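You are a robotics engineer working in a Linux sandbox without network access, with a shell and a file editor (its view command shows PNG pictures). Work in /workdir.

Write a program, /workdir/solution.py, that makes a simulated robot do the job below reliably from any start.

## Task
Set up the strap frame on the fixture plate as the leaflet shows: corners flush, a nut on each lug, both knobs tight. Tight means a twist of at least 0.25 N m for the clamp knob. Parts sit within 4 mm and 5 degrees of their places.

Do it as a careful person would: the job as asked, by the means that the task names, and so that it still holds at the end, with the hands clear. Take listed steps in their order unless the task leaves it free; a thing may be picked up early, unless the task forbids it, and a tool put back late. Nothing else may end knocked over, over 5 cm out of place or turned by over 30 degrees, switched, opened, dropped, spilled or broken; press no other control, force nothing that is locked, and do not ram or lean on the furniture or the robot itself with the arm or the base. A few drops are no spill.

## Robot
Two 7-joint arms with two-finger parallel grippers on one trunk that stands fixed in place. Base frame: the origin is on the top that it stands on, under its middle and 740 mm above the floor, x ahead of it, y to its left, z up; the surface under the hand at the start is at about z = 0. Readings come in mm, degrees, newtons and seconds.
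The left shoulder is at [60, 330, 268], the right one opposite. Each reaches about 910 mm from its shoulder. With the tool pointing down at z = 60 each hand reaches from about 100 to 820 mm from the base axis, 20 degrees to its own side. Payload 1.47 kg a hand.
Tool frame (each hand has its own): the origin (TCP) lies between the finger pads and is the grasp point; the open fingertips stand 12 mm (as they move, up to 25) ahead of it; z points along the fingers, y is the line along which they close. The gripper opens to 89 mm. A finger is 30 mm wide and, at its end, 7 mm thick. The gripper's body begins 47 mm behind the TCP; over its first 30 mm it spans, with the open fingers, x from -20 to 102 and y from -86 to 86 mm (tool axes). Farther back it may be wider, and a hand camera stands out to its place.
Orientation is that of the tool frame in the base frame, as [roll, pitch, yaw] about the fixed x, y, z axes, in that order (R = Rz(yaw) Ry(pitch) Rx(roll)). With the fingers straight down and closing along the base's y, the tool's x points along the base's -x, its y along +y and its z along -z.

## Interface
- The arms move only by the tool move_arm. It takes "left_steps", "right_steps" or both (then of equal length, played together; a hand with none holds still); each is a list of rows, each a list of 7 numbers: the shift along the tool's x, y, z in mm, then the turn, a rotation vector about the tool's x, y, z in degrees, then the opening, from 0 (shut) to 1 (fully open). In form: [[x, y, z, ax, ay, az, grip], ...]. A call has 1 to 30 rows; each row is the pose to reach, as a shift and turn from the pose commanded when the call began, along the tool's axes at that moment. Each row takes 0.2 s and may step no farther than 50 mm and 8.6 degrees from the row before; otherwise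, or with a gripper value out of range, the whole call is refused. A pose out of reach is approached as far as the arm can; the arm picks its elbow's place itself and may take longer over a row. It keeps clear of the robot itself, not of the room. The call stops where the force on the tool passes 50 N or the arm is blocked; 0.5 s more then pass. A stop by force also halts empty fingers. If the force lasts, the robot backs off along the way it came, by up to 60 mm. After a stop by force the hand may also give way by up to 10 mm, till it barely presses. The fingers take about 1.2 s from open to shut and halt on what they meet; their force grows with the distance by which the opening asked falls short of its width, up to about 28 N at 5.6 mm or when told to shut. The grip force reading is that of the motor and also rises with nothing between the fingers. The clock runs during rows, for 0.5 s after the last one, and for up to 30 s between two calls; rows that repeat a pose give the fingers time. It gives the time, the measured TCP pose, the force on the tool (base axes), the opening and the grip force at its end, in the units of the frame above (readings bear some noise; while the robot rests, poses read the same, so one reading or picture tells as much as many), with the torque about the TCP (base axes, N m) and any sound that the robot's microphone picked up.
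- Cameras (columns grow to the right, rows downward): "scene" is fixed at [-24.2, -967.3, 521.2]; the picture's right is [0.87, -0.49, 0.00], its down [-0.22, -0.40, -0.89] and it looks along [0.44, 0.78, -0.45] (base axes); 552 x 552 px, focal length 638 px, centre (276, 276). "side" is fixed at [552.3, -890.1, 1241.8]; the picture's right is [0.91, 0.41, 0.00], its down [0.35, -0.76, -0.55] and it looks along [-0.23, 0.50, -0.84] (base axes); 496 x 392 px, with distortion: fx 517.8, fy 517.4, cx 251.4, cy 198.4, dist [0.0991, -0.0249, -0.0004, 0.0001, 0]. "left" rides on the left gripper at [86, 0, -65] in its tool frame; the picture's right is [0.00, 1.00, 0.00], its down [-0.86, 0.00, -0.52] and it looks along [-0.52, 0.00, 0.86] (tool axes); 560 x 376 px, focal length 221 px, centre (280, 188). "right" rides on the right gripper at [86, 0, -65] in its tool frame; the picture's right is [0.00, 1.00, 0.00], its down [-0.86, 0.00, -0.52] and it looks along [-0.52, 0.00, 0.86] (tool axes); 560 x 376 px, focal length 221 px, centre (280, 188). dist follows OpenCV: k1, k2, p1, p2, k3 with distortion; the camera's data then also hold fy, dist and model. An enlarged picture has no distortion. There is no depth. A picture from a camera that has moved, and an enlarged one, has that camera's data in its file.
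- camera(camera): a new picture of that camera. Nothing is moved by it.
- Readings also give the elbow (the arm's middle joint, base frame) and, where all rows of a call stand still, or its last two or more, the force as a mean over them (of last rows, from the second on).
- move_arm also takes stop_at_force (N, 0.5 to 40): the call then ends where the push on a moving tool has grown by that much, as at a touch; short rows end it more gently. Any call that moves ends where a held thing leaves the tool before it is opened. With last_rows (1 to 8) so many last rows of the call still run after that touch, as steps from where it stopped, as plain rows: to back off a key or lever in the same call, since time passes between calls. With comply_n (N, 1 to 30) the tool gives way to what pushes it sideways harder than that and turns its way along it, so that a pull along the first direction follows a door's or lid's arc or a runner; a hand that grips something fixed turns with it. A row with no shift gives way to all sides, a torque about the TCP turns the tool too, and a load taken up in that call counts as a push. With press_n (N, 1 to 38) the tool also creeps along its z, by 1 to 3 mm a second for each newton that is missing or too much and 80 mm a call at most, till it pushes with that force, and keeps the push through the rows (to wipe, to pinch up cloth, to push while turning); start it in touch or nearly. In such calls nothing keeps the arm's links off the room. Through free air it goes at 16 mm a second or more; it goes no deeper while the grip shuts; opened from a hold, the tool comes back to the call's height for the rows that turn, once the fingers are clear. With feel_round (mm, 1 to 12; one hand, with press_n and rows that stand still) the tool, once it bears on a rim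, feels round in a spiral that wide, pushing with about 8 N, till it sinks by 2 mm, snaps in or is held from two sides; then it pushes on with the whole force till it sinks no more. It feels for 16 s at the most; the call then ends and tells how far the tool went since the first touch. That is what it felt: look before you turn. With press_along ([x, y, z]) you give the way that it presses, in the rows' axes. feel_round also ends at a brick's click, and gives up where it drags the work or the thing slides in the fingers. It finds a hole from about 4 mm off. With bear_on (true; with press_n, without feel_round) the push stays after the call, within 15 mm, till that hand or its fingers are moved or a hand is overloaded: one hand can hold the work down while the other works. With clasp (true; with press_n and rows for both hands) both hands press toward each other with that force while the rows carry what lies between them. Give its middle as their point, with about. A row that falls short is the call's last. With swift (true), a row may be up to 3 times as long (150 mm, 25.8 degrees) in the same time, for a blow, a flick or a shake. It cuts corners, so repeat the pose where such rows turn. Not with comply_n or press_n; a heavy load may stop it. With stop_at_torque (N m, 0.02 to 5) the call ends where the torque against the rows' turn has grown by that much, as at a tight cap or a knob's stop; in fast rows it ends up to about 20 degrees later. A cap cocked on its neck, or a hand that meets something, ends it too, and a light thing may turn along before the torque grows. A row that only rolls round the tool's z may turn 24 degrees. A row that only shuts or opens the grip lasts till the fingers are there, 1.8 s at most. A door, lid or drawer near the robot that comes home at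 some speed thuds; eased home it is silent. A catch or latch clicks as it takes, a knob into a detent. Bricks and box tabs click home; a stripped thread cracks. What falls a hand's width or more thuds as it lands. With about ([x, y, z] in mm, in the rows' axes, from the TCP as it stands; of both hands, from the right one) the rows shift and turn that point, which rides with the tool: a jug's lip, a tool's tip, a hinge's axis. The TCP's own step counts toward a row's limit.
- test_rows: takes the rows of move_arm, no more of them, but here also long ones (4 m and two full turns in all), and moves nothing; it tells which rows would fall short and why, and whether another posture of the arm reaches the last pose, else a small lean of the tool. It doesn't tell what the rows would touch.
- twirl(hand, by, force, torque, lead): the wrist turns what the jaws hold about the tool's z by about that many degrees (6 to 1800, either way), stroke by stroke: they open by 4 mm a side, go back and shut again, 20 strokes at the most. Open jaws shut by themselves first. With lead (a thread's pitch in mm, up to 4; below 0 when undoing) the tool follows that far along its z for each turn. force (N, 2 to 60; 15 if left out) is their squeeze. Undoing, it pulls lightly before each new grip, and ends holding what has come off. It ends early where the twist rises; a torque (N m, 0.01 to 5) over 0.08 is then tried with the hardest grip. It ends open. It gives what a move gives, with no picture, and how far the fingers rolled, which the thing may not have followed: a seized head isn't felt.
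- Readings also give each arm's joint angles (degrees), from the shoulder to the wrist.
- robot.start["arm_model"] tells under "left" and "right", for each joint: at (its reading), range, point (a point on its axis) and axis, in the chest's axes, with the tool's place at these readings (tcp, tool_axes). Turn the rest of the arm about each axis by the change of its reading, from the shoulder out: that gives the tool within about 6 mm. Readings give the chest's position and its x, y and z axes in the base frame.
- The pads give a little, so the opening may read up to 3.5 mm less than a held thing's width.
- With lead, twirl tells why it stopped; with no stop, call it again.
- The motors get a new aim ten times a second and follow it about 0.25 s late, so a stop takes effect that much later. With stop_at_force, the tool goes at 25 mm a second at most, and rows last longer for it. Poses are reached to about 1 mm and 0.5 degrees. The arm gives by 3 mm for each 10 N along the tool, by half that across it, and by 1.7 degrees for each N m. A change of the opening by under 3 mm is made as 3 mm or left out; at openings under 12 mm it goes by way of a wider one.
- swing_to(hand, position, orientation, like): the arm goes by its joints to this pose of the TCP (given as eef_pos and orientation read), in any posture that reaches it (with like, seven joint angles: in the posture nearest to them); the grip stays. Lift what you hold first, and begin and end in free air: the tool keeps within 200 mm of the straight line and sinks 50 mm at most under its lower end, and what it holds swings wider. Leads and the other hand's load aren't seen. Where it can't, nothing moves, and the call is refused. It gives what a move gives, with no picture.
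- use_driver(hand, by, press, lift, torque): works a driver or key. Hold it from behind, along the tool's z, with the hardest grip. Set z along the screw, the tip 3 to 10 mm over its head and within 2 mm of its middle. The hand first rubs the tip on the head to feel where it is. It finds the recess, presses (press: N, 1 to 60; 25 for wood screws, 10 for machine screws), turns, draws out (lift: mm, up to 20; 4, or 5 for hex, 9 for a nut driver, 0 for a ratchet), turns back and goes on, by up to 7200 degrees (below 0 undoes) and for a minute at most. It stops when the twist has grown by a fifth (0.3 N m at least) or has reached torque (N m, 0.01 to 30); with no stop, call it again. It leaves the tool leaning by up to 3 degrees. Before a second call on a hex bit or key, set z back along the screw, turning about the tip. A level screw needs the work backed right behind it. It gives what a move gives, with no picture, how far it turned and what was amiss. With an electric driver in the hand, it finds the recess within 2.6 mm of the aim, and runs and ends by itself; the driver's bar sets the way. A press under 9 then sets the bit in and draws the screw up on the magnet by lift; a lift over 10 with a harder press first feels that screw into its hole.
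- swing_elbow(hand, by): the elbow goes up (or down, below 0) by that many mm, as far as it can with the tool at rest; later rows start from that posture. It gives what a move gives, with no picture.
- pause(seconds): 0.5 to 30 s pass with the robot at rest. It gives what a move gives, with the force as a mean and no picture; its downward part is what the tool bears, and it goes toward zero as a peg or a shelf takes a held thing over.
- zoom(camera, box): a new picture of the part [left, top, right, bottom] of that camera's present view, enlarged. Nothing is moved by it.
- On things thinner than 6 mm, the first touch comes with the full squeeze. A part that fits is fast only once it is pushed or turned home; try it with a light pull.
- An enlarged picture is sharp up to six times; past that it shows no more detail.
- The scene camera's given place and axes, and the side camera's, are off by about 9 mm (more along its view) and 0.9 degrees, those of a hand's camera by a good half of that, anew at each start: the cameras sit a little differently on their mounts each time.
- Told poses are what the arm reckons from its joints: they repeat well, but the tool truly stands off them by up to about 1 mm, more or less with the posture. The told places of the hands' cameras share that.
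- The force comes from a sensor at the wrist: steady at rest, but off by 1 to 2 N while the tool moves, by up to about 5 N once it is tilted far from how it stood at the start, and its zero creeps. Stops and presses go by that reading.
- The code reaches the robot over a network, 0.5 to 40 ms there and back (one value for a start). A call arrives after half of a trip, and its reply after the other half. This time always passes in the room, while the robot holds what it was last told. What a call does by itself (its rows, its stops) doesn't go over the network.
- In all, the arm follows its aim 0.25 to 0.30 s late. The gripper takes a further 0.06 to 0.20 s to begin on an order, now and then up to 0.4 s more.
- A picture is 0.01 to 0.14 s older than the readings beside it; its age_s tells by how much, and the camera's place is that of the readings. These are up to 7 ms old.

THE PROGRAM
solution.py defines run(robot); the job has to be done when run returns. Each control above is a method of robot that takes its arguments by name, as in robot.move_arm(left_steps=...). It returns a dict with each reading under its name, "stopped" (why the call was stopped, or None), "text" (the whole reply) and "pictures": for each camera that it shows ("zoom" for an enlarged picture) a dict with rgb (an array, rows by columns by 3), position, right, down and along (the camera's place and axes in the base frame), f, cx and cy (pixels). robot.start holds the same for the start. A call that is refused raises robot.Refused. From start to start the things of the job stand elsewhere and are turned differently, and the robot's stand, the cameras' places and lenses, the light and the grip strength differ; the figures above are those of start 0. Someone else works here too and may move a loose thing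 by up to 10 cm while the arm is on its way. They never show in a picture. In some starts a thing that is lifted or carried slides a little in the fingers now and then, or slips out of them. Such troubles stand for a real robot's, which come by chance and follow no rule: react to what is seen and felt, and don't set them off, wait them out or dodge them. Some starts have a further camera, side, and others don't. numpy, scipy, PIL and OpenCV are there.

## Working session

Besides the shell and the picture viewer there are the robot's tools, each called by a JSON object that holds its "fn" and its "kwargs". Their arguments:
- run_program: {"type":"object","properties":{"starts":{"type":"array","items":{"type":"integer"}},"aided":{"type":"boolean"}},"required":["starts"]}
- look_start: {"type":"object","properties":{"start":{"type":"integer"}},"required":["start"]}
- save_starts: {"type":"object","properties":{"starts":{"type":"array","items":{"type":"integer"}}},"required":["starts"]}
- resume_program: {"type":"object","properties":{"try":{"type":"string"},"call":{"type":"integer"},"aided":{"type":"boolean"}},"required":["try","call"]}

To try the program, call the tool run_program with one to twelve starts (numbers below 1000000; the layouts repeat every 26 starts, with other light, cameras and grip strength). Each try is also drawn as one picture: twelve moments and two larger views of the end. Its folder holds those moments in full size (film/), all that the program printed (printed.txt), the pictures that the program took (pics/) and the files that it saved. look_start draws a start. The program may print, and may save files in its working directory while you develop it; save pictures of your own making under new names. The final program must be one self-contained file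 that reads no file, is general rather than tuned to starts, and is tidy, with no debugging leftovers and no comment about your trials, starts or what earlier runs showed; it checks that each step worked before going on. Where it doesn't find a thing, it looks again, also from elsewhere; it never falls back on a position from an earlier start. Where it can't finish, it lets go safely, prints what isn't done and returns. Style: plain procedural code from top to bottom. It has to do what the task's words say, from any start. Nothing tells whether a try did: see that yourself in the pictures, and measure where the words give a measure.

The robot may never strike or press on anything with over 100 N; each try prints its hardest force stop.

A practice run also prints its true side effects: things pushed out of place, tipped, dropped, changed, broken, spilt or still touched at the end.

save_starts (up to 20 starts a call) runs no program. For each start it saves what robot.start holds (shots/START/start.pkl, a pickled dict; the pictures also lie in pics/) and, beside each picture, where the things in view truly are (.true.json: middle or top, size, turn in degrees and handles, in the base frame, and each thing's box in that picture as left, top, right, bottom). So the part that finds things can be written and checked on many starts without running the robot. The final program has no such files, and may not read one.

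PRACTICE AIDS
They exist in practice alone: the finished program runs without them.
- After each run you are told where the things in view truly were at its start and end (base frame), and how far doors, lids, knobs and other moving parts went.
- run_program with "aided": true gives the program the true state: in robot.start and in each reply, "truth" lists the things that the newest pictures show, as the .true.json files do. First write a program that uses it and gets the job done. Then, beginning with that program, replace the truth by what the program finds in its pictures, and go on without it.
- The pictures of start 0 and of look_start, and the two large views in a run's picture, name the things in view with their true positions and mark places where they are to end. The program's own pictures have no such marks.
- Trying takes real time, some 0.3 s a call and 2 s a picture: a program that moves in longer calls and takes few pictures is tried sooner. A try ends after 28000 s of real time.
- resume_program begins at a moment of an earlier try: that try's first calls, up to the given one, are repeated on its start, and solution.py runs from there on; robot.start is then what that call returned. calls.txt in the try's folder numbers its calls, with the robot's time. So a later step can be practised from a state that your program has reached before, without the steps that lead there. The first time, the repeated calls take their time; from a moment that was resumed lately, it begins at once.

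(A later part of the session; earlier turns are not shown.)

```bash
cd /workdir && cat dev/p2b_search.py dev/p2c_find.py; cat dev/debug.py
```

```text
# ---------------------------------------------------------------- finding things by their edges

BINS = 8
CONTRASTS = np.array([(1, 1, 1), (1, -1, 0), (1, 1, -2)]) / np.sqrt([[9], [2], [6]])
DIRECTIONS = Rotation.random(200, random_state=0).apply((0, 0, 1))


def silhouettes(model):
    """For each of the directions: points spread over the outline that a shape shows from there, and their tangents."""
    if 'silhouettes' not in model:
        picks = []
        for direction in DIRECTIONS:
            keep, weight = edges_from(model['middle'] + 300 * direction, model, 400)
            run = np.cumsum(weight[keep] * norm(np.cross(model['along'][keep], direction), axis=1))
            picks.append(keep[np.searchsorted(run, run[-1] * (np.arange(36) + 0.5) / 36)])
        model['silhouettes'] = np.float32((model['point'] - model['middle'])[picks]), np.float32(model['along'][picks])
    return model['silhouettes']


def bin_of(x, y):
    return np.rint(np.arctan2(y, x) * (BINS / np.pi)).astype(int) % BINS


def stray_edges(view, others):
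    """For each direction and pixel: how strong an edge runs there that none of the known things accounts for."""
    image = cv2.GaussianBlur(np.float32(view['rgb']), (0, 0), 1.0)
    light = cv2.blur(image.mean(2), (9, 9)) + 25
    image = cv2.transform(image, CONTRASTS)
    across, down = (cv2.Sobel(image, -1, *order, scale=0.25) for order in ((1, 0), (0, 1)))
    xx, xy, yy = (np.einsum('ijk,ijk->ij', *pair) / light ** 2 for pair in ((across,) * 2, (across, down), (down,) * 2))
    known = np.tile(finger_mask(view), (BINS, 1, 1))
    _, uv, normal, _ = known_edges(view, others)
    for place, tangent in zip(uv, normal[:, ::-1] * (1, -1)):
        ends = np.int32([place - 3 * tangent, place + 3 * tangent]).tolist()
        for layer in bin_of(*tangent) + np.arange(-1, 2):
            cv2.line(known[layer % BINS], *ends, 1, 8)
    for k in range(BINS):
        cos, sin = (float(wave(k * np.pi / BINS)) for wave in (np.cos, np.sin))
        square = np.clip(sin * sin * xx - 2 * sin * cos * xy + cos * cos * yy, 0, xx + yy)
        strength = np.maximum(np.sqrt(square) - np.sqrt(xx + yy - square) - 0.015, 0) * (known[k] == 0)
        yield np.uint8(255 * strength / (strength + 0.06))


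def edge_layers(view, others):
    """The stray edges, widened by some pixels, less what chance would give in their neighbourhood."""
    disc = cv2.getStructuringElement(cv2.MORPH_ELLIPSE, (7, 7))
    wide = (cv2.GaussianBlur(cv2.dilate(layer, disc), (0, 0), 1.5) for layer in stray_edges(view, others))
    return np.int8([coarse(view, np.int16(layer) // 2 - cv2.blur(layer, (36, 36)) // 3) for layer in wide])


def edge_match(view, layers, model, axes, middles):
    """For many poses, from 0 to 1, how well the shape's outline meets the edge layers; NaN if it is out of view."""
    back = np.float32(inv(view['eye']))
    sights = np.einsum('nji,nj->ni', axes, np.float32(view['eye'][:3, 3]) - middles)
    facing = (sights @ np.float32(DIRECTIONS.T)).argmax(1)
    turned = (back[:3, :3] @ axes).transpose(0, 2, 1)
    points, tangents = (values[facing] @ turned for values in silhouettes(model))
    points += apply(back, middles)[:, None]
    rays = points[..., :2] / np.maximum(points[..., 2:], 1)
    _, height, width = layers.shape
    f, *centre = np.float32((view['f'], *view['centre'])) * np.float32(width / view['size'][0])
    u, v = (np.int32(centre[k] + f * rays[..., k]) for k in range(2))
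    inside = (u >= 0) & (u < width) & (v >= 0) & (v < height)
    bins = bin_of(*(tangents[..., k] - rays[..., k] * tangents[..., 2] for k in range(2)))
    return np.where(inside.mean(1) > 0.6, (layers[bins, v * inside, u * inside] * inside).mean(1) / 127, np.nan)


def come_to_rest(model, axes, places, ground, rng):
    """Tips shapes over places on the ground till their middles are as low as can be. Gives their axes and middles."""
    xs, ys, heights = ground
    skin = model['skin'] - model['middle']
    skin = np.float32(skin[np.unique(np.rint(skin / max(5, model['radius'] / 9)), axis=0, return_index=True)[1]]).T
    axes, cells = np.float32(axes), np.float32((places - (xs[0], ys[0])) / CELL + 0.5)

    def height(axes, cells):
        i, j = (np.int32(axes[:, k] @ skin / CELL + cells[:, k, None]) for k in range(2))
        under = heights.take(i * len(ys) + j, mode='clip')
        return (under - axes[:, 2] @ skin).max(1)

    z = height(axes, cells)
    for angle in (32, 22, 15, 10, 7, 4, 2):
        first = rng.uniform(0, 2 * np.pi)
        for side in first + np.arange(5) * 0.8 * np.pi:
            tipped = np.float32(turn((angle * np.cos(side), angle * np.sin(side), 0))) @ axes
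            lower = height(tipped, cells)
            better = lower < z - 0.2
            axes[better], z[better] = tipped[better], lower[better]
    return axes, np.float32(np.column_stack([places, z]))


def edge_proposals(views, kind, region, others, count):
    """The poses, however they lean, at which a kind's outline best meets the edges that nothing else accounts for."""
    model, rng = SHAPES[kind], np.random.default_rng(0)
    xs, ys = (np.arange(low - 110, high + 110, CELL) for low, high in region)
    ground = xs, ys, relief([other for other in others if other['kind'] != 'clutter'], xs, ys)
    layers = [edge_layers(view, others) for view in views]

    grid = np.stack(np.broadcast_arrays(xs[:, None], ys, ground[2] + 8), axis=2)
    stir = mean_seen([looked_up(view, np.maximum(layer.max(0), 0), grid) for view, layer in zip(views, layers)])
    stir = (cv2.GaussianBlur(stir, (0, 0), 4) ** 2 * (ground[2] < 100))[55:-55, 55:-55].ravel() + 1e-9
    places = grid[55:-55, 55:-55, :2].reshape(-1, 2)[rng.choice(len(stir), 60000, p=stir / stir.sum())]
    odds = np.array([1 + way.period * model['radius'] / 400 for way in WAYS[kind]])
    ways = np.array([way.pose[:3, :3] for way in WAYS[kind]])[rng.choice(len(odds), len(places), p=odds / odds.sum())]
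    axes = turn(np.outer(rng.uniform(0, 360, len(places)), (0, 0, 1))) @ ways

    for survivors, children in ((400, 40), (100, 60), (count, 0)):
        batches = [come_to_rest(model, axes[k:k + 4000], places[k:k + 4000], ground, rng)
                   for k in range(0, len(axes), 4000)]
        scores = np.hstack([[edge_match(view, layer, model, *batch) for view, layer in zip(views, layers)]
                            for batch in batches])
        scores = np.nansum(scores, 0) / (np.isfinite(scores).sum(0) + 1)
        axes, middles = (np.concatenate(part)[np.argsort(-scores)] for part in zip(*batches))
        spots = np.column_stack([middles[:, :2] / 10, 1.5 * np.abs(axes[:, 2, 2])])
        best = np.sort(np.unique(np.rint(spots), axis=0, return_index=True)[1])[:survivors]
        if not children:
            return [pose(middles[k], Rotation.from_matrix(axes[k]).as_matrix()) @ pose(-model['middle']) for k in best]
        best = np.repeat(best, children)
        places = middles[best, :2] + rng.normal(0, 2.5, (len(best), 2))
        axes = turn(np.outer(rng.normal(0, min(12, 200 / model['radius']), len(best)), (0, 0, 1))) @ axes[best]


# ---------------------------------------------------------------- finding things

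def plate_pose():
    return job.things[0]['pose']


def best_views(views, thing, others, count=4):
    """The views that show a thing largest and most nearly whole."""
    skin = skin_points(thing)
    skin = skin[::len(skin) // 40 + 1]
    worth = np.array([in_sight(view, skin, others).mean() ** 2 * view['f']
                      / norm(view['eye'][:3, 3] - middle_of(thing)) for view in views])
    return [views[k] for k in np.argsort(-worth)[:count] if worth[k] > 0.1 * worth.max()]


def rating(views, thing, others):
    """From 0 to 1, how sure it is that a thing lies as its pose says."""
    views = best_views(views, thing, others)
    if not views or overlaps(thing, others):
        return 0.0
    colour = ramp(colour_share(views, thing, others), -0.1, 0.4)
    on_bench = abs(middle_of(thing)[1] - plate_pose()[1, 3]) < BENCH_END
    return own_share(views, thing, others) * colour * (1 if len(views) > 1 else 0.7) * (1 if on_bench else 0.5)


def mishaps_at(thing):
    return sum(norm((T[:3, 3] - middle_of(thing))[:2]) < SHAPES[thing['kind']]['radius'] + 15 for T in job.mishaps)


def credit(thing):
    """How sure a thing is, and less than that where the hand has failed again and again."""
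    return thing['sure'] - 0.2 * (mishaps_at(thing) > 2)


def examine(views, kind, T, others):
    """Fits a kind near a pose, lying level or leaning on something, and tells how sure that is."""
    T = righted(kind, T)
    thing, radius = dict(kind=kind, pose=T, sure=0.0), SHAPES[kind]['radius']
    views = best_views(views, thing, others)
    if not views:
        return thing
    thing['pose'], share = fit(views, kind, T, (6, 6, 0, 0, 0, min(25, 500 / radius)), others)
    if kind == 'knob' and 5 < lean(T) < 175:
        thing['pose'], share = fit(views, kind, thing['pose'], (2, 2, 2, 0, 0, 30), others, thing['pose'][:3, :3])
    thing['sure'] = rating(views, thing, others)
    if len(views) > 1 and share > 0.2 and thing['sure'] < 0.8:
        sway = min(22, 500 / radius)
        leaning = dict(kind=kind, pose=fit(views, kind, thing['pose'], (4, 4, 6, sway, sway, sway / 2), others,
                                           rounds=5)[0])
        skin = skin_points(leaning)
        propped = any(depth_in(other, skin).max() > -2.5 for other in near(leaning, others, 5))
        leaning['sure'] = rating(views, leaning, others) - (0.07 if propped else 0.22)
        changed = abs(lean(leaning['pose']) - lean(T)) > 2 or abs(middle_of(leaning) - middle_of(thing))[2] > 2.5
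        if changed and skin[:, 2].min() > -2 and leaning['sure'] > thing['sure']:
            return dict(leaning, pose=righted(kind, leaning['pose']))
    return thing


def surest(views, candidates, count, others):
    """Up to so many of the candidates, each of which is sure even where the ones before it are there."""
    found = []
    while len(found) < count:
        candidates = [thing for thing in candidates if thing['sure'] > 0.3]
        if not candidates:
            break
        found.append(max(candidates, key=credit))
        candidates = [dict(thing, sure=min(thing['sure'], rating(views, thing, others + found)))
                      if near(thing, found, 40) else thing for thing in without(candidates, *found)]
    return found


def find(views, kind, count, others, region, guesses=()):
    """Up to so many things of a kind, the surest first: at the guessed poses, by its colour in each way
    that it can lie, and at last by its edges alone."""
    searches = [partial(proposals, views, kind, way, region, others, count + 3) for way in WAYS[kind]]
    searches += [partial(edge_proposals, views, kind, region, others, count + 7)] * (kind in HOLDS)
    candidates, found = [examine(views, kind, T, others) for T in guesses], []
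    for search in searches:
        for T in search():
            thing = examine(views, kind, T, others)
            candidates.append(dict(thing, sure=thing['sure'] - 0.04 * (lean(T) > 3)))
        found = surest(views, candidates, count, others)
        if sum(credit(thing) > 0.62 for thing in found) == count:
            break
    return found


def spot_plate(view):
    """The plate's rough pose: a blue-grey slab with the yellow stripe along its front. None if it is not seen."""
    xs, ys = (np.arange(low, high, CELL) for low, high in BENCH)
    slab = np.nan_to_num(from_above([view], 'any', xs, ys, PLATE_TOP)[0], nan=0.5)
    yellow, brown = (np.nan_to_num(from_above([view], colour, xs, ys, PLATE_TOP)[0]) for colour in ('brass', 'wood'))
    slab, yellow = slab * (1 - brown), cv2.dilate(yellow, np.ones((5, 5), np.uint8))
    candidates = []
    for yaw in range(0, 360, 4):
        inside, ring = footprint('plate', flat(0, 0, 0, yaw), -1)
        score = filtered(slab, inside - 0.8 * ring)
        for x, y in apply(flat(0, 0, 0, yaw), [(-95, y, 0) for y in range(-135, 136, 30)])[:, :2] / CELL:
            score += 0.05 * np.roll(yellow, (-round(x), -round(y)), (0, 1))
        i, j = np.unravel_index(score.argmax(), score.shape)
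        candidates.append((score.max(), xs[i], ys[j], yaw))
    _, x, y, yaw = max(candidates)
    T, _ = fit([view], 'plate', flat(x, y, PLATE_TOP, yaw), (12, 12, 18, 0, 0, 4))
    tipped, share = fit([view], 'plate', T, (3, 3, 3, 1.2, 1.2, 1.2), rounds=2)
    return flat(*tipped[:2, 3], PLATE_TOP, heading(tipped[:, 0])) if share > 0.45 else None


def find_leaflet(views, plate, others):
    """The leaflet's easel, looked for all over the space behind the plate."""
    fits = []
    for x in range(160, 380, 45):
        for y in range(-150, 151, 60):
            T = plate @ flat(x, y, -PLATE_TOP)
            fits.append(fit(best_views(views, dict(kind='leaflet', pose=T), ()), 'leaflet', T,
                            (30, 40, 0, 0, 0, 10), others, rounds=5))
    T, share = max(fits, key=lambda found: found[1])
    return [dict(kind='leaflet', pose=T)] if share > 0.45 else []


def find_clutter(views, known, region):
    """Posts that fill whatever else stands on the bench: space where no view sees through to the bare top."""
    xs, ys = (np.arange(low, high, 12.0) for low, high in region)
    solid = cv2.dilate(relief(known, xs, ys), np.ones((3, 3), np.uint8)) == 0
    tops = np.zeros(solid.shape, np.float32)
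    for z in range(30, 120, 15):
        bare = from_above(views, 'table', xs, ys, z)
        grid = np.stack(np.broadcast_arrays(xs[:, None], ys, z), axis=2)
        for view, cells in zip(views, bare):
            cells[~in_sight(view, grid.reshape(-1, 3), known).reshape(solid.shape)] = np.nan
        filled = np.isfinite(bare).any(0) & (np.nan_to_num(bare).max(0) < 0.5)
        solid = binary_opening(solid & (filled | binary_closing(filled, np.ones((3, 3)))), np.ones((4, 4)))
        tops[binary_dilation(solid)] = z + 15
    return [dict(kind='clutter', pose=flat(xs[i], ys[j], tops[i, j])) for i, j in np.argwhere(tops)]


# ======== dev only
import time as _time, pickle as _pickle, os as _os, traceback as _tb
np.set_printoptions(suppress=True, linewidth=200, precision=1)
_D = dict(n=0, t0=_time.time(), k=0, depth=0)
def say(*a):
    print('%4d %5.0f' % (_D['n'], _time.time() - _D['t0']), *a, file=open('say.txt', 'a'))
def _P(T):
    if T is None: return None
    return '[%.1f %.1f %.1f|y%.1f L%.1f]' % (*T[:3, 3], heading(T[:, 1]) - 90, min(lean(T), 180 - lean(T)))
def _keep(tag, obj):
    _D['k'] += 1
    _os.makedirs('d', exist_ok=True)
    _pickle.dump(obj, open('d/%03d_%s.pkl' % (_D['k'], tag), 'wb'))
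    return _D['k']
def _slim(views): return [dict(v, cache={}) for v in views]
def _state(): return {k: v for k, v in job.__dict__.items() if k not in ('robot', 'reading')}
class _Spy:
    def __init__(s, robot): s.r, s.start, s.Refused = robot, robot.start, robot.Refused
    def __getattr__(s, name):
        def f(**kw):
            _D['n'] += 1
            try: r = getattr(s.r, name)(**kw)
            except s.Refused as x:
                say('   REFUSED', name, x); raise
            h = kw.get('hand') or ('left' if 'left_steps' in kw else 'right')
            if name == 'test_rows' and 'short' in r['text']: say('   test_rows', r['text'][:300])
            if name in ('move_arm', 'swing_to', 'twirl'):
                opt = {k: v for k, v in kw.items() if not k.endswith('steps') and k not in ('hand', 'position', 'orientation', 'like')}
                say('     ', name[:5], h[0], np.array(r[h + '_eef_pos']), 'F', np.array(r[h + '_contact_force']), 'w', r[h + '_grip_width'], r[h + '_grip_force'], 't%.0f' % r['t'], opt or '', r['stopped'] or '',
                    np.round(np.array(r[h + '_joint angles']) - kw['like']) if 'like' in kw and np.abs(np.array(r[h + '_joint angles']) - kw['like']).max() > 12 else '')
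                if name == 'twirl' or 'feel_round' in kw: say('   TEXT', [l for l in r['text'].split('\n') if not l.startswith(('left_', 'right_', 'chest', 't:'))], r[h + '_moment'], r[h + '_joint angles'])
            return r
        return f
def _wrap(name, after=None, before=None):
    f = globals()[name]
    def g(*a, **kw):
        if before: before(*a, **kw)
        r = f(*a, **kw)
        if after: after(r, *a, **kw)
        return r
    globals()[name] = g
def _fit_after(r, views, kind, T, spread, others=(), axes=np.eye(3), rounds=4):
    import sys
    who = sys._getframe(2).f_code.co_name
    if len(views) == 1 and sys._getframe(3).f_code.co_name != 'find' and who in ('sight', 'check_hold', 'plate_seen', 'inspect', '<genexpr>'):
        m = SHAPES[kind]['middle']
        k = _keep(who, dict(views=_slim(views[:1] if len(views) < 2 else [dict(views[0], rgb=None)]), kind=kind, T0=T, T=r[0], spread=spread, others=[o for o in others if o['kind'] != 'clutter'], axes=axes, share=r[1], tint=job.table_tint))
        say('   fit', k, who, kind, 'share %.2f' % r[1], 'd', axes.T @ (apply(r[0], m) - apply(T, m)), axes.T @ rotvec_of(r[0][:3, :3] @ T[:3, :3].T))
_wrap('fit', _fit_after)
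_wrap('calibrate', lambda r, v, p: say('calibrate', len(v), _P(r), job.camera_fix[v[0]['hand']][:3, 3], _keep('cal', dict(views=_slim(v), plate=p))))
_wrap('map_bench', lambda r, v: say('stock', _keep('stock', dict(views=_slim(v), job=_state(), start={k: x for k, x in job.robot.start.items() if k != 'pictures'})), *['%s %.2f %s;' % (t['kind'], t.get('sure', 1), _P(t['pose'])) for t in job.things if t['kind'] in WAYS and 'step' not in t], sum(t['kind'] == 'clutter' for t in job.things)))
def _ts_before(views, region, last_seen=()):
    _D['had'] = [(t, 'step' in t) for t in parts()]
    if np.ptp(region[1]) < 800: _D['tk'] = _keep('take', dict(views=_slim(views), region=region, last_seen=last_seen, job=_state()))
def _ts_after(r, views, region, last_seen=()):
    if np.ptp(region[1]) < 800:
        had = [t for t, _ in _D['had']]; d = lambda t: '%s %.2f %s;' % (t['kind'], t['sure'], _P(t['pose']))
        say('find', _D['tk'], '%dv r%.0f' % (len(views), np.ptp(region[1]) / 2), 'NEW', *map(d, without(parts(), *had)), *['GONE ' + t['kind'] + _P(t['pose']) for t in without(had, *parts())], *['SHIFTED ' + d(t) for t, f in _D['had'] if f and 'step' not in t])
_wrap('take_stock', _ts_after, _ts_before)
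_wrap('set_aside', before=lambda t: say('ASIDE', t['kind'], _P(t['pose'])))
def _plan_after(r, t, g, centred=False):
    say('plan', t['kind'], _P(t['pose']), '%.0fs' % (_time.time() - _D['tp']), r and '%s cost %.1f w%.0f pick %s -> %s tool %s open %.0f/%.0f hover %.1f' % (r.hand, r.cost, r.width, _P(r.pick.pose @ r.grip), _P(r.place.pose), _P(r.place.pose @ r.grip), r.pick.opening, r.place.opening, r.place.hover), '' if r else _keep('noplan', _state()))
_wrap('plan_move', _plan_after, lambda *a, **k: _D.update(tp=_time.time()))
_wrap('fit_part', before=lambda k: (say('STEP', k, PLAN[k][0], PLAN[k][1][:2, 3], _keep('step', _state()))))
_wrap('travel', lambda r, h, T: r or say('   NO ROUTE', h, _P(T)))
_init = Trouble.__init__
class _Enough(Exception): pass
def _trouble(s, *a):
    say('TROUBLE', *a); _init(s, *a); _D['troubles'] = _D.get('troubles', 0) + 1
    if _D['troubles'] > _MAX_TROUBLES: raise _Enough
Trouble.__init__ = _trouble
def _survey_before():
    _D['surveys'] = _D.get('surveys', 0) + 1
    if _D['surveys'] > _MAX_SURVEYS: raise _Enough
_wrap('survey', before=_survey_before)
_MAX_TROUBLES, _MAX_SURVEYS = 22, 5
_wrap('settle', before=lambda h, T, r: say('         err', (tool(h) - T)[:3, 3], '%.1f' % apart(tool(h), T)[1]) if not r['stopped'] else None)
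_wrap('inspect', lambda r, v, t, g, reach: say('misfit' if reach < 5 else '   review', t['kind'], '%.2f' % r[1], (r[0] - g)[:3, 3], '%.1f' % misfit(dict(t, pose=r[0]), g)[1]) if reach < 5 or r[1] < 0.45 or max(misfit(dict(t, pose=r[0]), g)) > 2 else None)
_run = run
def run(robot):
    try: _run(_Spy(robot))
    except _Enough: print('dev limit')
    except Exception:
        say(_tb.format_exc()); raise
    say('END')
_RES = '/workdir/dev/resume.txt'
if _os.path.exists(_RES):
    import glob as _glob
    _r, _k = open(_RES).read().split()
    def _load(pat): return _pickle.load(open(sorted(_glob.glob(f'/workdir/runs/{_r}/d/{pat}'))[0], 'rb'))
    def get_ready(robot):
        now = dict(robot.start)
        robot.start = dict(_load('*stock*')['start'])
        job.__dict__.update(_load('%03d_step*' % int(_k)), robot=robot, reading=dict(robot.start, **now))
        for hand in SIDES: job.aim[hand] = tool(hand)
        for t in job.things:
            if 'place' in t: t['step'] = min((k for k in range(len(PLAN)) if PLAN[k][0] == t['kind']), key=lambda k: norm((PLAN[k][1] - t['place'])[:2, 3]))
        job.shaken, job.surveys, job.unfound, job.mishaps = False, 0, 0, []
    find_plate = first_survey = lambda: None
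_wrap('carry', lambda r, h, T: r or say('   NO ROUTE low', h, _P(T)))
_wrap('low_path', lambda r, h, T: r is None or say('   low path', len(r), 'z %.0f..%.0f' % (r[:, 2, 3].min(), r[:, 2, 3].max())))
_DROPS = '/workdir/dev/drops.txt'
if _os.path.exists(_DROPS):
    _rng = np.random.default_rng(); _dropped = set(); _carry = carry; _MAX_TROUBLES = 40
    def carry(hand, T):
        import sys
        step = open_steps()[0]
        if not _dropped:
            _D['plan'] = eval(open(_DROPS).read(), dict(rng=_rng)); _dropped.add(-1); say('DROPS', _D['plan'])
        path = low_path(hand, T) if step in _D['plan'] and step not in _dropped and sys._getframe(2).f_code.co_name == 'seat' else None
        if path is None or len(path) < 6: return _carry(hand, T)
        _dropped.add(step); move(hand, path[0], step=25); steps = steps_through(path)
        w = np.array([1 + 9 * on_plate(dict(job.held, pose=P @ job.held['in_hand']), 0) for P in steps[3:]], float)
        k = _rng.choice(len(w), p=w / w.sum()) + 1
        for j in range(0, k - 4, 20): move(hand, *steps[j:min(j + 20, k - 4)])
        rows = rows_through(hand, steps[max(0, k - 4):k + 3])
        for row in rows[hand + '_steps'][-3:]: row[6] = min(1, (job.held['width'] + 12) / 89)
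        say('DROP', job.held['kind'], _P(steps[k + 1]), 'plate xy', apply(inv(plate_pose()), steps[k + 1][:3, 3]))
        call('move_arm', **rows); job.aim[hand] = tool(hand); set_grip(hand, 0)
if _os.path.exists('/workdir/dev/fresh.txt'):
    _MAX_TROUBLES = int(open('/workdir/dev/fresh.txt').read())
    _ready, _first = get_ready, first_survey
    def get_ready(robot):
        now = dict(robot.start)
        if 'arm_model' not in now or 'left' not in now.get('pictures', {}) or 'right' not in now.get('pictures', {}):
            base = _pickle.load(open(open('/workdir/dev/fresh_start.txt').read().strip(), 'rb'))
            robot.start = dict(base, **{k: v for k, v in now.items() if k not in ('pictures', 'arm_model')})
            robot.start['pictures'] = {h: robot.camera(camera=h)['pictures'][h] for h in SIDES}
        _ready(robot)
    def first_survey():
        _first()
        for k in range(len(PLAN)):
            for t in loose(PLAN[k][0]):
                if k in open_steps() and misfit(t, plate_pose() @ PLAN[k][1])[0] < 5:
                    t.update(step=k, pose=plate_pose() @ PLAN[k][1])
        say('FRESH open', open_steps())
```

```bash
cd /workdir && head -c 1500 runs/049_start297/calls.txt; echo; grep -n "" runs/049_start297/calls.txt | awk 'NR>=640 && NR<=860' | cut -c1-170 | grep -v "zoom\|test_rows" | head -150
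```

```text
1 0.9 s move_arm
2 2.2 s move_arm
3 2.9 s move_arm
4 5.1 s swing_to
5 6.1 s pause
6 8.4 s swing_to
7 9.4 s pause
8 11.5 s swing_to
9 12.5 s pause
10 14.2 s swing_to
11 15.2 s pause
12 15.2 s zoom
13 17.4 s move_arm
14 19.8 s swing_to
15 20.8 s pause
16 20.8 s zoom
17 20.9 s zoom
18 20.9 s zoom
19 20.9 s zoom
20 20.9 s zoom
21 28.5 s swing_to
22 29.5 s pause
23 29.5 s zoom
24 29.5 s zoom
25 29.5 s zoom
26 29.6 s zoom
27 29.6 s zoom
28 34.2 s swing_to
29 35.2 s pause
30 35.2 s zoom
31 35.2 s zoom
32 35.2 s zoom
33 35.2 s zoom
34 35.2 s zoom
35 37.3 s swing_to
36 38.3 s pause
37 38.3 s zoom
38 38.3 s zoom
39 38.3 s zoom
40 38.4 s zoom
41 38.4 s zoom
42 40.2 s move_arm
43 44.4 s swing_to
44 45.4 s pause
45 45.4 s zoom
46 48.3 s swing_to
47 49.3 s pause
48 49.3 s zoom
49 52.5 s swing_to
50 53.5 s pause
51 53.5 s zoom
52 55.4 s swing_to
53 56.4 s pause
54 56.4 s zoom
55 57.6 s move_arm
56 59.3 s swing_to
57 60.3 s pause
58 62.6 s swing_to
59 63.6 s pause
60 65.9 s swing_to
61 66.9 s pause
62 67.7 s move_arm
63 70.7 s swing_to
64 71.7 s pause
65 74.6 s swing_to
66 75.6 s pause
67 75.6 s zoom
68 75.7 s zoom
69 75.7 s zoom
70 75.7 s zoom
71 75.7 s zoom
72 82.5 s swing_to
73 83.5 s pause
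74 83.5 s zoom
75 83.6 s zoom
76 83.6 s zoom
77 83.6 s zoom
78 83.6 s zoom
79 87.6 s swing_to
80 88.7 s pause
81 88.7 s zoom
82 88.7 s zoom
83 88.7 s zoom
84 88.7 s zoom
85 88.7 s zoom
86 90.9 s swing_to
87 91.9 s pause
88 91.9 s zoom
89 91.9 s zoom
90 91.9 s zoom
91 92.0 s zoom
92 92.0 s zoom
93 92.7 
640:640 806.8 s move_arm
644:644 807.6 s move_arm
646:646 809.9 s move_arm
647:647 810.6 s move_arm
648:648 811.3 s move_arm
649:649 812.0 s move_arm
650:650 815.4 s move_arm
651:651 816.7 s move_arm
652:652 818.2 s move_arm
655:655 819.7 s move_arm
656:656 823.4 s swing_to
657:657 824.4 s pause
663:663 827.4 s swing_to
664:664 828.4 s pause
670:670 831.5 s swing_to
671:671 832.5 s pause
677:677 834.5 s swing_to
678:678 835.5 s pause
684:684 842.8 s swing_to
685:685 843.9 s pause
687:687 845.4 s move_arm
689:689 851.2 s move_arm
691:691 852.6 s move_arm
692:692 855.3 s move_arm
693:693 856.7 s move_arm
694:694 857.8 s move_arm
695:695 858.8 s move_arm
697:697 863.3 s move_arm
699:699 867.0 s move_arm
703:703 867.8 s move_arm
705:705 870.1 s move_arm
706:706 873.7 s move_arm
707:707 874.8 s move_arm
708:708 877.1 s move_arm
711:711 878.4 s swing_to
712:712 879.4 s pause
714:714 880.5 s move_arm
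716:716 886.4 s move_arm
718:718 887.8 s move_arm
719:719 890.5 s move_arm
720:720 891.6 s move_arm
721:721 892.7 s move_arm
722:722 893.5 s move_arm
724:724 898.1 s move_arm
728:728 899.8 s move_arm
730:730 902.0 s move_arm
731:731 902.7 s move_arm
732:732 903.5 s move_arm
733:733 906.6 s move_arm
734:734 907.3 s move_arm
735:735 908.4 s move_arm
736:736 909.9 s move_arm
739:739 911.6 s move_arm
740:740 914.2 s swing_to
741:741 915.2 s pause
742:742 917.8 s swing_to
743:743 918.8 s pause
744:744 921.9 s swing_to
745:745 922.9 s pause
746:746 925.2 s swing_to
747:747 926.2 s pause
749:749 927.7 s move_arm
751:751 933.6 s move_arm
753:753 934.6 s move_arm
754:754 937.3 s move_arm
755:755 938.6 s move_arm
756:756 940.5 s move_arm
757:757 941.2 s move_arm
759:759 945.8 s move_arm
761:761 949.1 s move_arm
765:765 950.0 s move_arm
767:767 952.2 s move_arm
768:768 954.7 s move_arm
769:769 955.8 s move_arm
770:770 957.1 s move_arm
773:773 960.0 s swing_to
774:774 961.0 s pause
776:776 962.2 s move_arm
778:778 968.1 s move_arm
780:780 969.1 s move_arm
781:781 971.8 s move_arm
782:782 973.1 s move_arm
783:783 974.2 s move_arm
784:784 975.0 s move_arm
786:786 979.5 s move_arm
788:788 981.3 s move_arm
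792:792 982.1 s move_arm
794:794 984.4 s move_arm
795:795 986.7 s move_arm
796:796 987.9 s move_arm
797:797 989.2 s move_arm
800:800 990.6 s move_arm
801:801 992.5 s swing_to
802:802 993.5 s pause
803:803 995.6 s swing_to
804:804 996.7 s pause
805:805 998.1 s move_arm
806:806 1001.2 s swing_to
807:807 1002.2 s pause
808:808 1005.1 s swing_to
809:809 1006.2 s pause
815:815 1009.1 s swing_to
816:816 1010.1 s pause
822:822 1013.2 s swing_to
823:823 1014.2 s pause
829:829 1016.2 s swing_to
830:830 1017.2 s pause
836:836 1048.0 s move_arm
837:837 1054.3 s swing_to
838:838 1055.3 s pause
844:844 1058.2 s swing_to
845:845 1059.2 s pause
851:851 1062.5 s swing_to
852:852 1063.5 s pause
858:858 1065.4 s swing_to
859:859 1066.4 s pause
```

```bash
cd /workdir && cat dev/p2_vision.py
```

```text
# ---------------------------------------------------------------- fitting shapes to pictures

def make_view(picture, hand, tool_pose, width):
    """A picture with its camera's pose, as told and as calibrated, and the fingers that are in the way."""
    axes = Rotation.from_matrix(np.array([picture['right'], picture['down'], picture['along']]).T).as_matrix()
    told = pose(picture['position'], axes)
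    fingers = [apply(tool_pose, box(*(corners + ((-1,), (1,))).T)) for corners in finger_boxes(width, width)]
    return dict(rgb=picture['rgb'], told=told, eye=told @ job.camera_fix[hand], hand=hand, f=picture['f'],
                centre=np.array((picture['cx'], picture['cy'])), size=np.array(picture['rgb'].shape[1::-1]),
                fingers=fingers, finger_hulls=[planes_of(piece) for piece in fingers], cache={})


def pixels(view, points):
    local = apply(inv(view['eye']), points)
    return view['centre'] + view['f'] * local[..., :2] / np.maximum(local[..., 2:], 1)


def hidden(points, eye, hulls):
    """Which points lie behind or inside one of the convex hulls, seen from the eye."""
    out = np.zeros(len(points), bool)
    for planes in hulls:
        rate = (eye - points) @ planes[:, :3].T + 1e-9
        crossing = -(points @ planes[:, :3].T + planes[:, 3] + 0.15) / rate
        enter = np.where(rate < 0, crossing, -np.inf).max(1)
        leave = np.where(rate > 0, crossing, np.inf).min(1)
        out |= (enter < leave) & (leave > 0) & (enter < 1)
    return out


def in_sight(view, points, others):
    """Which points the view shows, past the fingers and the other things."""
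    uv, eye = pixels(view, points), view['eye'][:3, 3]
    seen = ((uv > 4) & (uv < view['size'] - 4)).all(1) & ~hidden(points, eye, view['finger_hulls'])
    rays = (points - eye) / norm(points - eye, axis=1)[:, None]
    for other in others:
        model, back = SHAPES[other['kind']], inv(other['pose'])
        near = seen & (norm(np.cross(rays, middle_of(other) - eye), axis=1) < model['radius'])
        if near.any():
            seen[near] = ~hidden(apply(back, points[near]), apply(back, eye), model['hulls'])
    return seen


def without(things, *left_out):
    return [thing for thing in things if not any(thing is other for other in left_out)]


def middle_of(thing):
    return apply(thing['pose'], SHAPES[thing['kind']]['middle'])


def edges_from(eye, model, most):
    """Which of a shape's edge points show from a place in its own frame, and the weights of all."""
    front1, front2 = (((eye - model['point']) * model[side]).sum(1) > 0 for side in ('n1', 'n2'))
    weight = np.where(front1 != front2, 1.0, model['crease'] * front1)
    keep = np.flatnonzero(weight)
    keep = keep[::len(keep) // most + 1]
    return keep[~hidden(model['point'][keep], eye, model['hulls'])], weight


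def outline(view, model, T, others, most=600):
    """The edge points that the view should show: places, pixels, normals in the picture and weights."""
    keep, weight = edges_from(apply(inv(T), view['eye'][:3, 3]), model, most)
    keep = keep[in_sight(view, apply(T, model['point'][keep]), others)]
    points = apply(T, model['point'][keep])
    uv = pixels(view, points)
    tangent = (pixels(view, points + 0.01 * model['along'][keep] @ T[:3, :3].T) - uv) * 100
    length = norm(tangent, axis=1) + 1e-6
    return points, uv, tangent[:, ::-1] * (-1, 1) / length[:, None], weight[keep] * length


def edge_strength(view, uv, normal, step, reach):
    """The contrast across each edge point, at so many steps to either side of it."""
    level = int(np.clip(np.log2(step) + 0.5, 0, 3))
    if 'pyramid' not in view['cache']:
        pyramid = view['cache']['pyramid'] = [cv2.GaussianBlur(view['rgb'], (7, 7), 0.7)]
        for _ in range(3):
            pyramid.append(cv2.pyrDown(pyramid[-1]))
    line = uv[:, None] - 0.5 + normal[:, None] * np.arange(-reach - 1, reach + 2)[:, None] * step
    slide = normal[:, None, ::-1] * (1.2 * step, -1.2 * step)
    colour = sum(np.float32(cv2.remap(view['cache']['pyramid'][level], np.float32((line + k * slide) / 2 ** level),
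                                      None, cv2.INTER_LINEAR, borderMode=cv2.BORDER_REPLICATE)) for k in (-1, 0, 1)) / 3
    slope = colour[:, 2:] - colour[:, :-2]
    return np.sqrt(slope.mean(2) ** 2 + 3 * slope.var(2)) / (colour.mean((1, 2))[:, None] + 25)


def edge_readings(views, model, T, basis, others, scale, reach):
    """For all edge points: how they shift with the pose, the contrast round them and their weight."""
    shifts, strengths, weights = [np.zeros((0, 6))], [np.zeros((0, 2 * reach + 1))], [np.zeros(0)]
    for view in views:
        points, uv, normal, weight = outline(view, model, T, others)
        if len(points) >= 8:
            arm = points - apply(T, model['middle'])
            motion = basis[:3].T[:, None] + np.cross(np.radians(basis[3:].T)[:, None], arm)
            shift = ((pixels(view, points + 0.001 * motion) - uv) * normal).sum(2).T * 1000
            step = max(1.0, np.percentile(norm(shift, axis=1), 90) * scale / 7)
            shifts.append(shift / step)
            strengths.append(edge_strength(view, uv, normal, step, reach))
            weights.append(weight / max(2 * step, weight.mean()))
    return np.vstack(shifts), np.vstack(strengths), np.concatenate(weights)


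TRIALS = np.vstack([np.zeros(6), np.random.default_rng(0).uniform(-1, 1, (1200, 6))])


def fit(views, kind, T, spread, others=(), axes=np.eye(3), rounds=4):
    """Moves a pose, by about its spread along and round the axes, till the shape's edges lie on the
    pictures' edges. Gives the pose and the share of the outline that was found."""
    model, spread = SHAPES[kind], np.array(spread, float)
    basis, free = np.kron(np.eye(2), axes) * spread, spread > 0
    moved, share = np.zeros(6), 0.0
    for scale in [0.5 ** k for k in range(rounds)] + [0, 0, 0]:
        reach = 10 if scale else 4
        shift, strength, weight = edge_readings(views, model, T, basis, others, scale, reach)
        rows = np.arange(len(shift))
        if not len(rows):
            return T, 0.0
        if scale:
            response = strength / (strength + 0.12) * weight[:, None] / weight.sum()
            response[:, [0, -1]] = np.median(response, axis=1)[:, None]
            trials = TRIALS * scale * free
            at = np.clip(np.rint(trials @ shift.T).astype(int) + reach, 0, 2 * reach)
            change = trials[(response[rows, at].sum(1) - 0.01 * ((trials + moved) ** 2).sum(1)).argmax()]
        else:
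            inner = strength[:, 1:-1]
            peaks = inner * (inner >= strength[:, :-2]) * (inner >= strength[:, 2:])
            best = (peaks * np.exp(-np.arange(1 - reach, reach) ** 2 / 8)).argmax(1)
            before, top, after = (strength[rows, best + k] for k in range(3))
            offset = best + 1 - reach + np.clip((after - before) / (2 * (2 * top - before - after) + 1e-6), -0.5, 0.5)
            trust = weight * peaks[rows, best] ** 2 / (top ** 2 + 0.06 ** 2)
            change = np.zeros(6)
            for _ in range(5):
                w = trust / (1 + (offset - shift @ change) ** 2) ** 2
                change = np.linalg.solve(shift.T @ (shift * w[:, None]) + 4 * np.eye(6),
                                         shift.T @ (w * offset) - 4 * moved)
            share = (trust / (1 + ((offset - shift @ change) / 1.5) ** 4)).sum() / weight.sum()
        moved += change
        twist, middle = basis @ change, apply(T, model['middle'])
        T = pose(middle + twist[:3], turn(twist[3:])) @ pose(-middle) @ T
    return T, share


def edge_hits(view, uv, normal):
    """From 0 to 1, how clearly a picture shows an edge at each point."""
    across = edge_strength(view, uv, normal, 1.0, 2)
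    along = edge_strength(view, uv, normal[:, ::-1] * (1, -1), 1.0, 1).mean(1)
    inner = across[:, 1:-1]
    clear = np.maximum((inner * (inner >= across[:, :-2]) * (inner >= across[:, 2:])).max(1) - along, 0)
    return clear ** 2 / (clear ** 2 + 0.04 ** 2)


def known_edges(view, things, low=-np.inf, high=np.inf):
    """The joint outline that the plate and the parts among the things should show, between two pixels of a view."""
    outlines = []
    for thing in things:
        if thing['kind'] in WAYS or 'plate' in thing['kind']:
            key = thing['kind'], thing['pose'].tobytes()
            if key not in view['cache']:
                view['cache'][key] = outline(view, SHAPES[thing['kind']], thing['pose'], (), 3000)
            outlines.append(view['cache'][key])
    points, uv, normal, weight = (np.concatenate(part) for part in zip(*outlines))
    keep = ((uv > low) & (uv < high)).all(1)
    keep[keep] = in_sight(view, points[keep], things)
    return points[keep], uv[keep], normal[keep], weight[keep]


def own_share(views, thing, others):
    """How much of a thing's outline the views show. Edges that other things account for do not count,
    and those of them that show where the thing would hide them count against it."""
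    found, total = 0, 1e-6
    for view in views:
        _, uv, normal, weight = outline(view, SHAPES[thing['kind']], thing['pose'], others)
        if len(uv) < 8:
            continue
        gap = 3 * max(1, view['f'] / norm(view['eye'][:3, 3] - middle_of(thing)))
        points, known_uv, known_normal, known_weight = known_edges(view, others, uv.min(0) - gap, uv.max(0) + gap)
        mine, theirs = (np.column_stack([place / gap, across[:, 0] ** 2 - across[:, 1] ** 2, 2 * across.prod(1)])
                        for place, across in ((uv, normal), (known_uv, known_normal)))
        own = cKDTree(theirs).query(mine)[0] > 1
        covered = ~in_sight(view, points, [thing]) & (cKDTree(mine).query(theirs)[0] > 1)
        found += (weight * own) @ edge_hits(view, uv, normal)
        total += weight @ np.where(own, 1, 0.25)
        if covered.any():
            found -= 0.5 * known_weight[covered] @ edge_hits(view, known_uv[covered], known_normal[covered])
    return found / total


def calibrate(views, plate):
    """Finds how one hand's camera sits on its mount, from its views of the plate. Gives the plate's pose."""
    marks, sightings = np.array([(x, y, 0) for x, y in HOLES], float), []
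    for view in views:
        seen = in_sight(view, apply(plate, marks), ())
        if seen.sum() >= 10:
            T, _ = fit([view], 'plate', plate, (20, 20, 18, 0, 0, 2))
            T, share = fit([view], 'plate', T, (3, 3, 3, 1.2, 1.2, 1.2), rounds=2)
            if share > 0.55:
                sightings.append((view, marks[seen], pixels(view, apply(T, marks[seen]))))
    if len(sightings) < 3:
        raise Trouble('the plate shows in too few pictures')

    def misses(values):
        fix, T = pose(values[:3], turn(values[3:6])), flat(*values[6:])
        return np.concatenate([((pixels(dict(view, eye=view['told'] @ fix), apply(T, points)) - seen_at).ravel()
                                * 200 / view['f']) for view, points, seen_at in sightings]
                              + [values[:3] / 8, values[3:6], [3 * (values[8] - PLATE_TOP)]])

    best = least_squares(misses, [0] * 6 + [*plate[:3, 3], heading(plate[:, 0])], loss='soft_l1', f_scale=0.5).x
    for view in views:
        job.camera_fix[view['hand']] = pose(best[:3], turn(best[3:6]))
        view['eye'] = view['told'] @ job.camera_fix[view['hand']]
    return flat(*best[6:])


# ---------------------------------------------------------------- finding things by colour

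CELL = 2.0
BENCH = ((-80, 760), (-780, 780))
BENCH_END = 600  # how far the bench's top reaches to either side of the plate


def around(point, reach):
    return np.add.outer(point[:2], (-reach, reach))


def ramp(value, low, high):
    return np.clip((value - low) / (high - low), 0, 1)


def coarse(view, image):
    """An image of a view at the size of its camera's plain pictures."""
    return cv2.resize(image, job.lens[view['hand']]['size'].tolist(), interpolation=cv2.INTER_AREA)


def tints(view):
    """Per pixel: log brightness, log of red over green and log of blue over green."""
    image = coarse(view, cv2.GaussianBlur(np.float32(view['rgb']), (0, 0), 1.0))
    red, green, blue = np.log(image + 6).transpose(2, 0, 1)
    return np.dstack([(red + green + blue) / 3, red - green, blue - green])


def finger_mask(view):
    mask = np.zeros(view['rgb'].shape[:2], np.uint8)
    for piece in view['fingers']:
        cv2.fillConvexPoly(mask, cv2.convexHull(pixels(view, piece).astype(np.int32)), 1)
    return cv2.dilate(mask, np.ones((9, 9), np.uint8))


def learn_table_tint(view):
    """The bench top's tint in this hand's camera: the commonest one among the brighter pixels."""
    values = tints(view)[coarse(view, finger_mask(view)) == 0][::3]
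    values = values[values[:, 0] > np.percentile(values[:, 0], 50)]
    tint = np.median(values, axis=0)
    for _ in range(5):
        tint = np.median(values[norm(values[:, 1:] - tint[1:], axis=1) < 0.08], axis=0)
    job.table_tint[view['hand']] = tint


def colour_map(view, colour):
    """Per pixel, from 0 to 100, how well it matches a colour; -1 where the fingers are."""
    if 'table' not in view['cache']:
        light, red, blue = (tints(view) - job.table_tint[view['hand']]).transpose(2, 0, 1)
        cool = blue - red
        table = ramp(np.abs(cool), 0.2, 0.1) * ramp(light, -1.2, -0.9)
        maps = dict(table=table, any=1 - table,
                    red=ramp(red, 0.4, 0.6),
                    blue=ramp(cool, 0.55, 0.8),
                    wood=ramp(cool, -0.14, -0.24) * ramp(red, 0.6, 0.45),
                    brass=ramp(blue + 0.8 * red, -0.2, -0.4) * ramp(red, 0.02, 0.1),
                    black=ramp(light - 0.4 * ramp(cool, 0.1, 0.2), -0.8, -1.15) * ramp(np.hypot(red, blue), 0.55, 0.4),
                    steel=ramp(cool, 0.08, 0.18) * ramp(cool, 0.7, 0.5) * ramp(light, -1.4, -1.1))
        fingers = coarse(view, finger_mask(view))
        view['cache'].update({name: np.int8(np.where(fingers, -1, 100 * m)) for name, m in maps.items()})
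    return view['cache'][colour]


def looked_up(view, image, points):
    """An image's values where a view shows points, in hundreds; NaN where they are not in the picture."""
    uv = np.float32(pixels(view, points) * (len(image) / view['size'][1]) - 0.5)
    values = cv2.remap(image, uv.reshape(len(uv), -1, 2), None, cv2.INTER_NEAREST, borderValue=-1)
    return np.where(values < 0, np.nan, np.float32(values) / 100).reshape(points.shape[:-1])


def colour_at(view, colour, points):
    return looked_up(view, colour_map(view, colour), points)


def from_above(views, colour, xs, ys, z):
    """For each view, how well the cells of a level plane match a colour."""
    grid = np.stack(np.broadcast_arrays(xs[:, None], ys, z), axis=2)
    return np.array([colour_at(view, colour, grid) for view in views])


def mean_seen(values):
    return np.nansum(values, axis=0) / np.maximum(np.isfinite(values).sum(0), 1)


def depth_in(thing, points):
    """How deep points lie in a thing; below 0, they are at least that far outside."""
    local = apply(inv(thing['pose']), points)
    return np.max([-(local @ planes[:, :3].T + planes[:, 3]).max(-1) for planes in SHAPES[thing['kind']]['hulls']], 0)


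def skin_points(thing):
    return apply(thing['pose'], SHAPES[thing['kind']]['skin'])


def near(thing, others, margin):
    reach = SHAPES[thing['kind']]['radius'] + margin
    return [other for other in others if other is not thing
            and norm(middle_of(other) - middle_of(thing)) < reach + SHAPES[other['kind']]['radius']]


def overlaps(thing, others):
    """Whether a thing would be inside one of the others. An upright pin may be in a hole of the plate."""
    pegged = 'pin' in thing['kind'] and lean(thing['pose']) < 5
    depths = (depth_in(other, skin_points(thing)) for other in near(thing, others, 0)
              if not (pegged and other['kind'] == 'plate'))
    return any((depth > -0.5).mean() > 0.5 or (depth > 3).mean() > 0.05 for depth in depths)


def relief(things, xs, ys):
    """The height of the things over each cell."""
    heights = np.zeros((len(xs), len(ys)), np.float32)
    pieces = [apply(thing['pose'], piece) for thing in things for piece in SHAPES[thing['kind']]['pieces']]
    for piece in sorted(pieces, key=lambda piece: piece[:, 2].max()):
        cells = np.rint((piece[:, 1::-1] - (ys[0], xs[0])) / (xs[1] - xs[0])).astype(np.int32)
        cv2.fillConvexPoly(heights, cv2.convexHull(cells), float(piece[:, 2].max()))
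    return heights


def footprint(kind, T, z):
    """Two filters: the mean over this cut through the shape, and over a ring round it."""
    ticks = CELL * np.arange(-(SHAPES[kind]['radius'] // CELL + 5), SHAPES[kind]['radius'] // CELL + 6)
    inside = depth_in(dict(kind=kind, pose=T), np.stack(np.broadcast_arrays(ticks[:, None], ticks, z), axis=2)) > 0
    ring = (cv2.dilate(inside.astype(np.uint8), np.ones((7, 7), np.uint8)) > 0) & ~inside
    return np.float32(inside / inside.sum()), np.float32(ring / ring.sum())


def filtered(cells, kernel):
    return cv2.filter2D(np.float32(cells), -1, kernel, borderType=cv2.BORDER_CONSTANT)


def proposals(views, kind, way, region, others, count):
    """The poses, on the bench or on other things, at which a kind's colour shows in its form."""
    rest, period, level, colour = way.pose, way.period, way.level, COLOURS.get(kind, 'steel')
    xs, ys = (np.arange(low, high, CELL) for low, high in region)
    yaws = np.arange(0, period, min(20, 300 / SHAPES[kind]['radius']))
    filters = [footprint(kind, flat(0, 0, 0, yaw) @ rest, level) for yaw in yaws]
    heights, poses = relief(others, xs, ys), []
    open_bench = cv2.dilate(heights, np.ones((11, 11), np.uint8)) == 0
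    for support, low, high in ((0, 0, 8), (16, 8, 30), (45, 30, 60)):
        seen = mean_seen(from_above(views, colour, xs, ys, support + level)) * (heights < support + level + 2)
        busy = np.maximum(seen, open_bench * mean_seen(from_above(views, 'any', xs, ys, support + level)))
        best, best_yaw = np.zeros((2, *heights.shape), np.float32)
        for yaw, (inside, ring) in zip(yaws, filters):
            score = filtered(seen, inside) - 0.9 * filtered(busy, ring)
            best_yaw[score > best], best = yaw, np.maximum(best, score)
        best *= (heights >= low) & (heights < high)
        for _ in range(count):
            i, j = np.unravel_index(best.argmax(), best.shape)
            if best[i, j] < 0.2:
                break
            poses.append(flat(xs[i], ys[j], heights[i, j], best_yaw[i, j]) @ rest)
            cv2.circle(best, (int(j), int(i)), 9, 0, -1)
    return poses


def colour_share(views, thing, others):
    """How much of a thing's surface shows its colour."""
    colour, skin = COLOURS.get(thing['kind'], 'steel'), skin_points(thing)
    skin = skin[::len(skin) // 300 + 1]
    values = [colour_at(view, colour, skin)[in_sight(view, skin, others)] for view in views]
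    return float(mean_seen(np.concatenate(values)))
```

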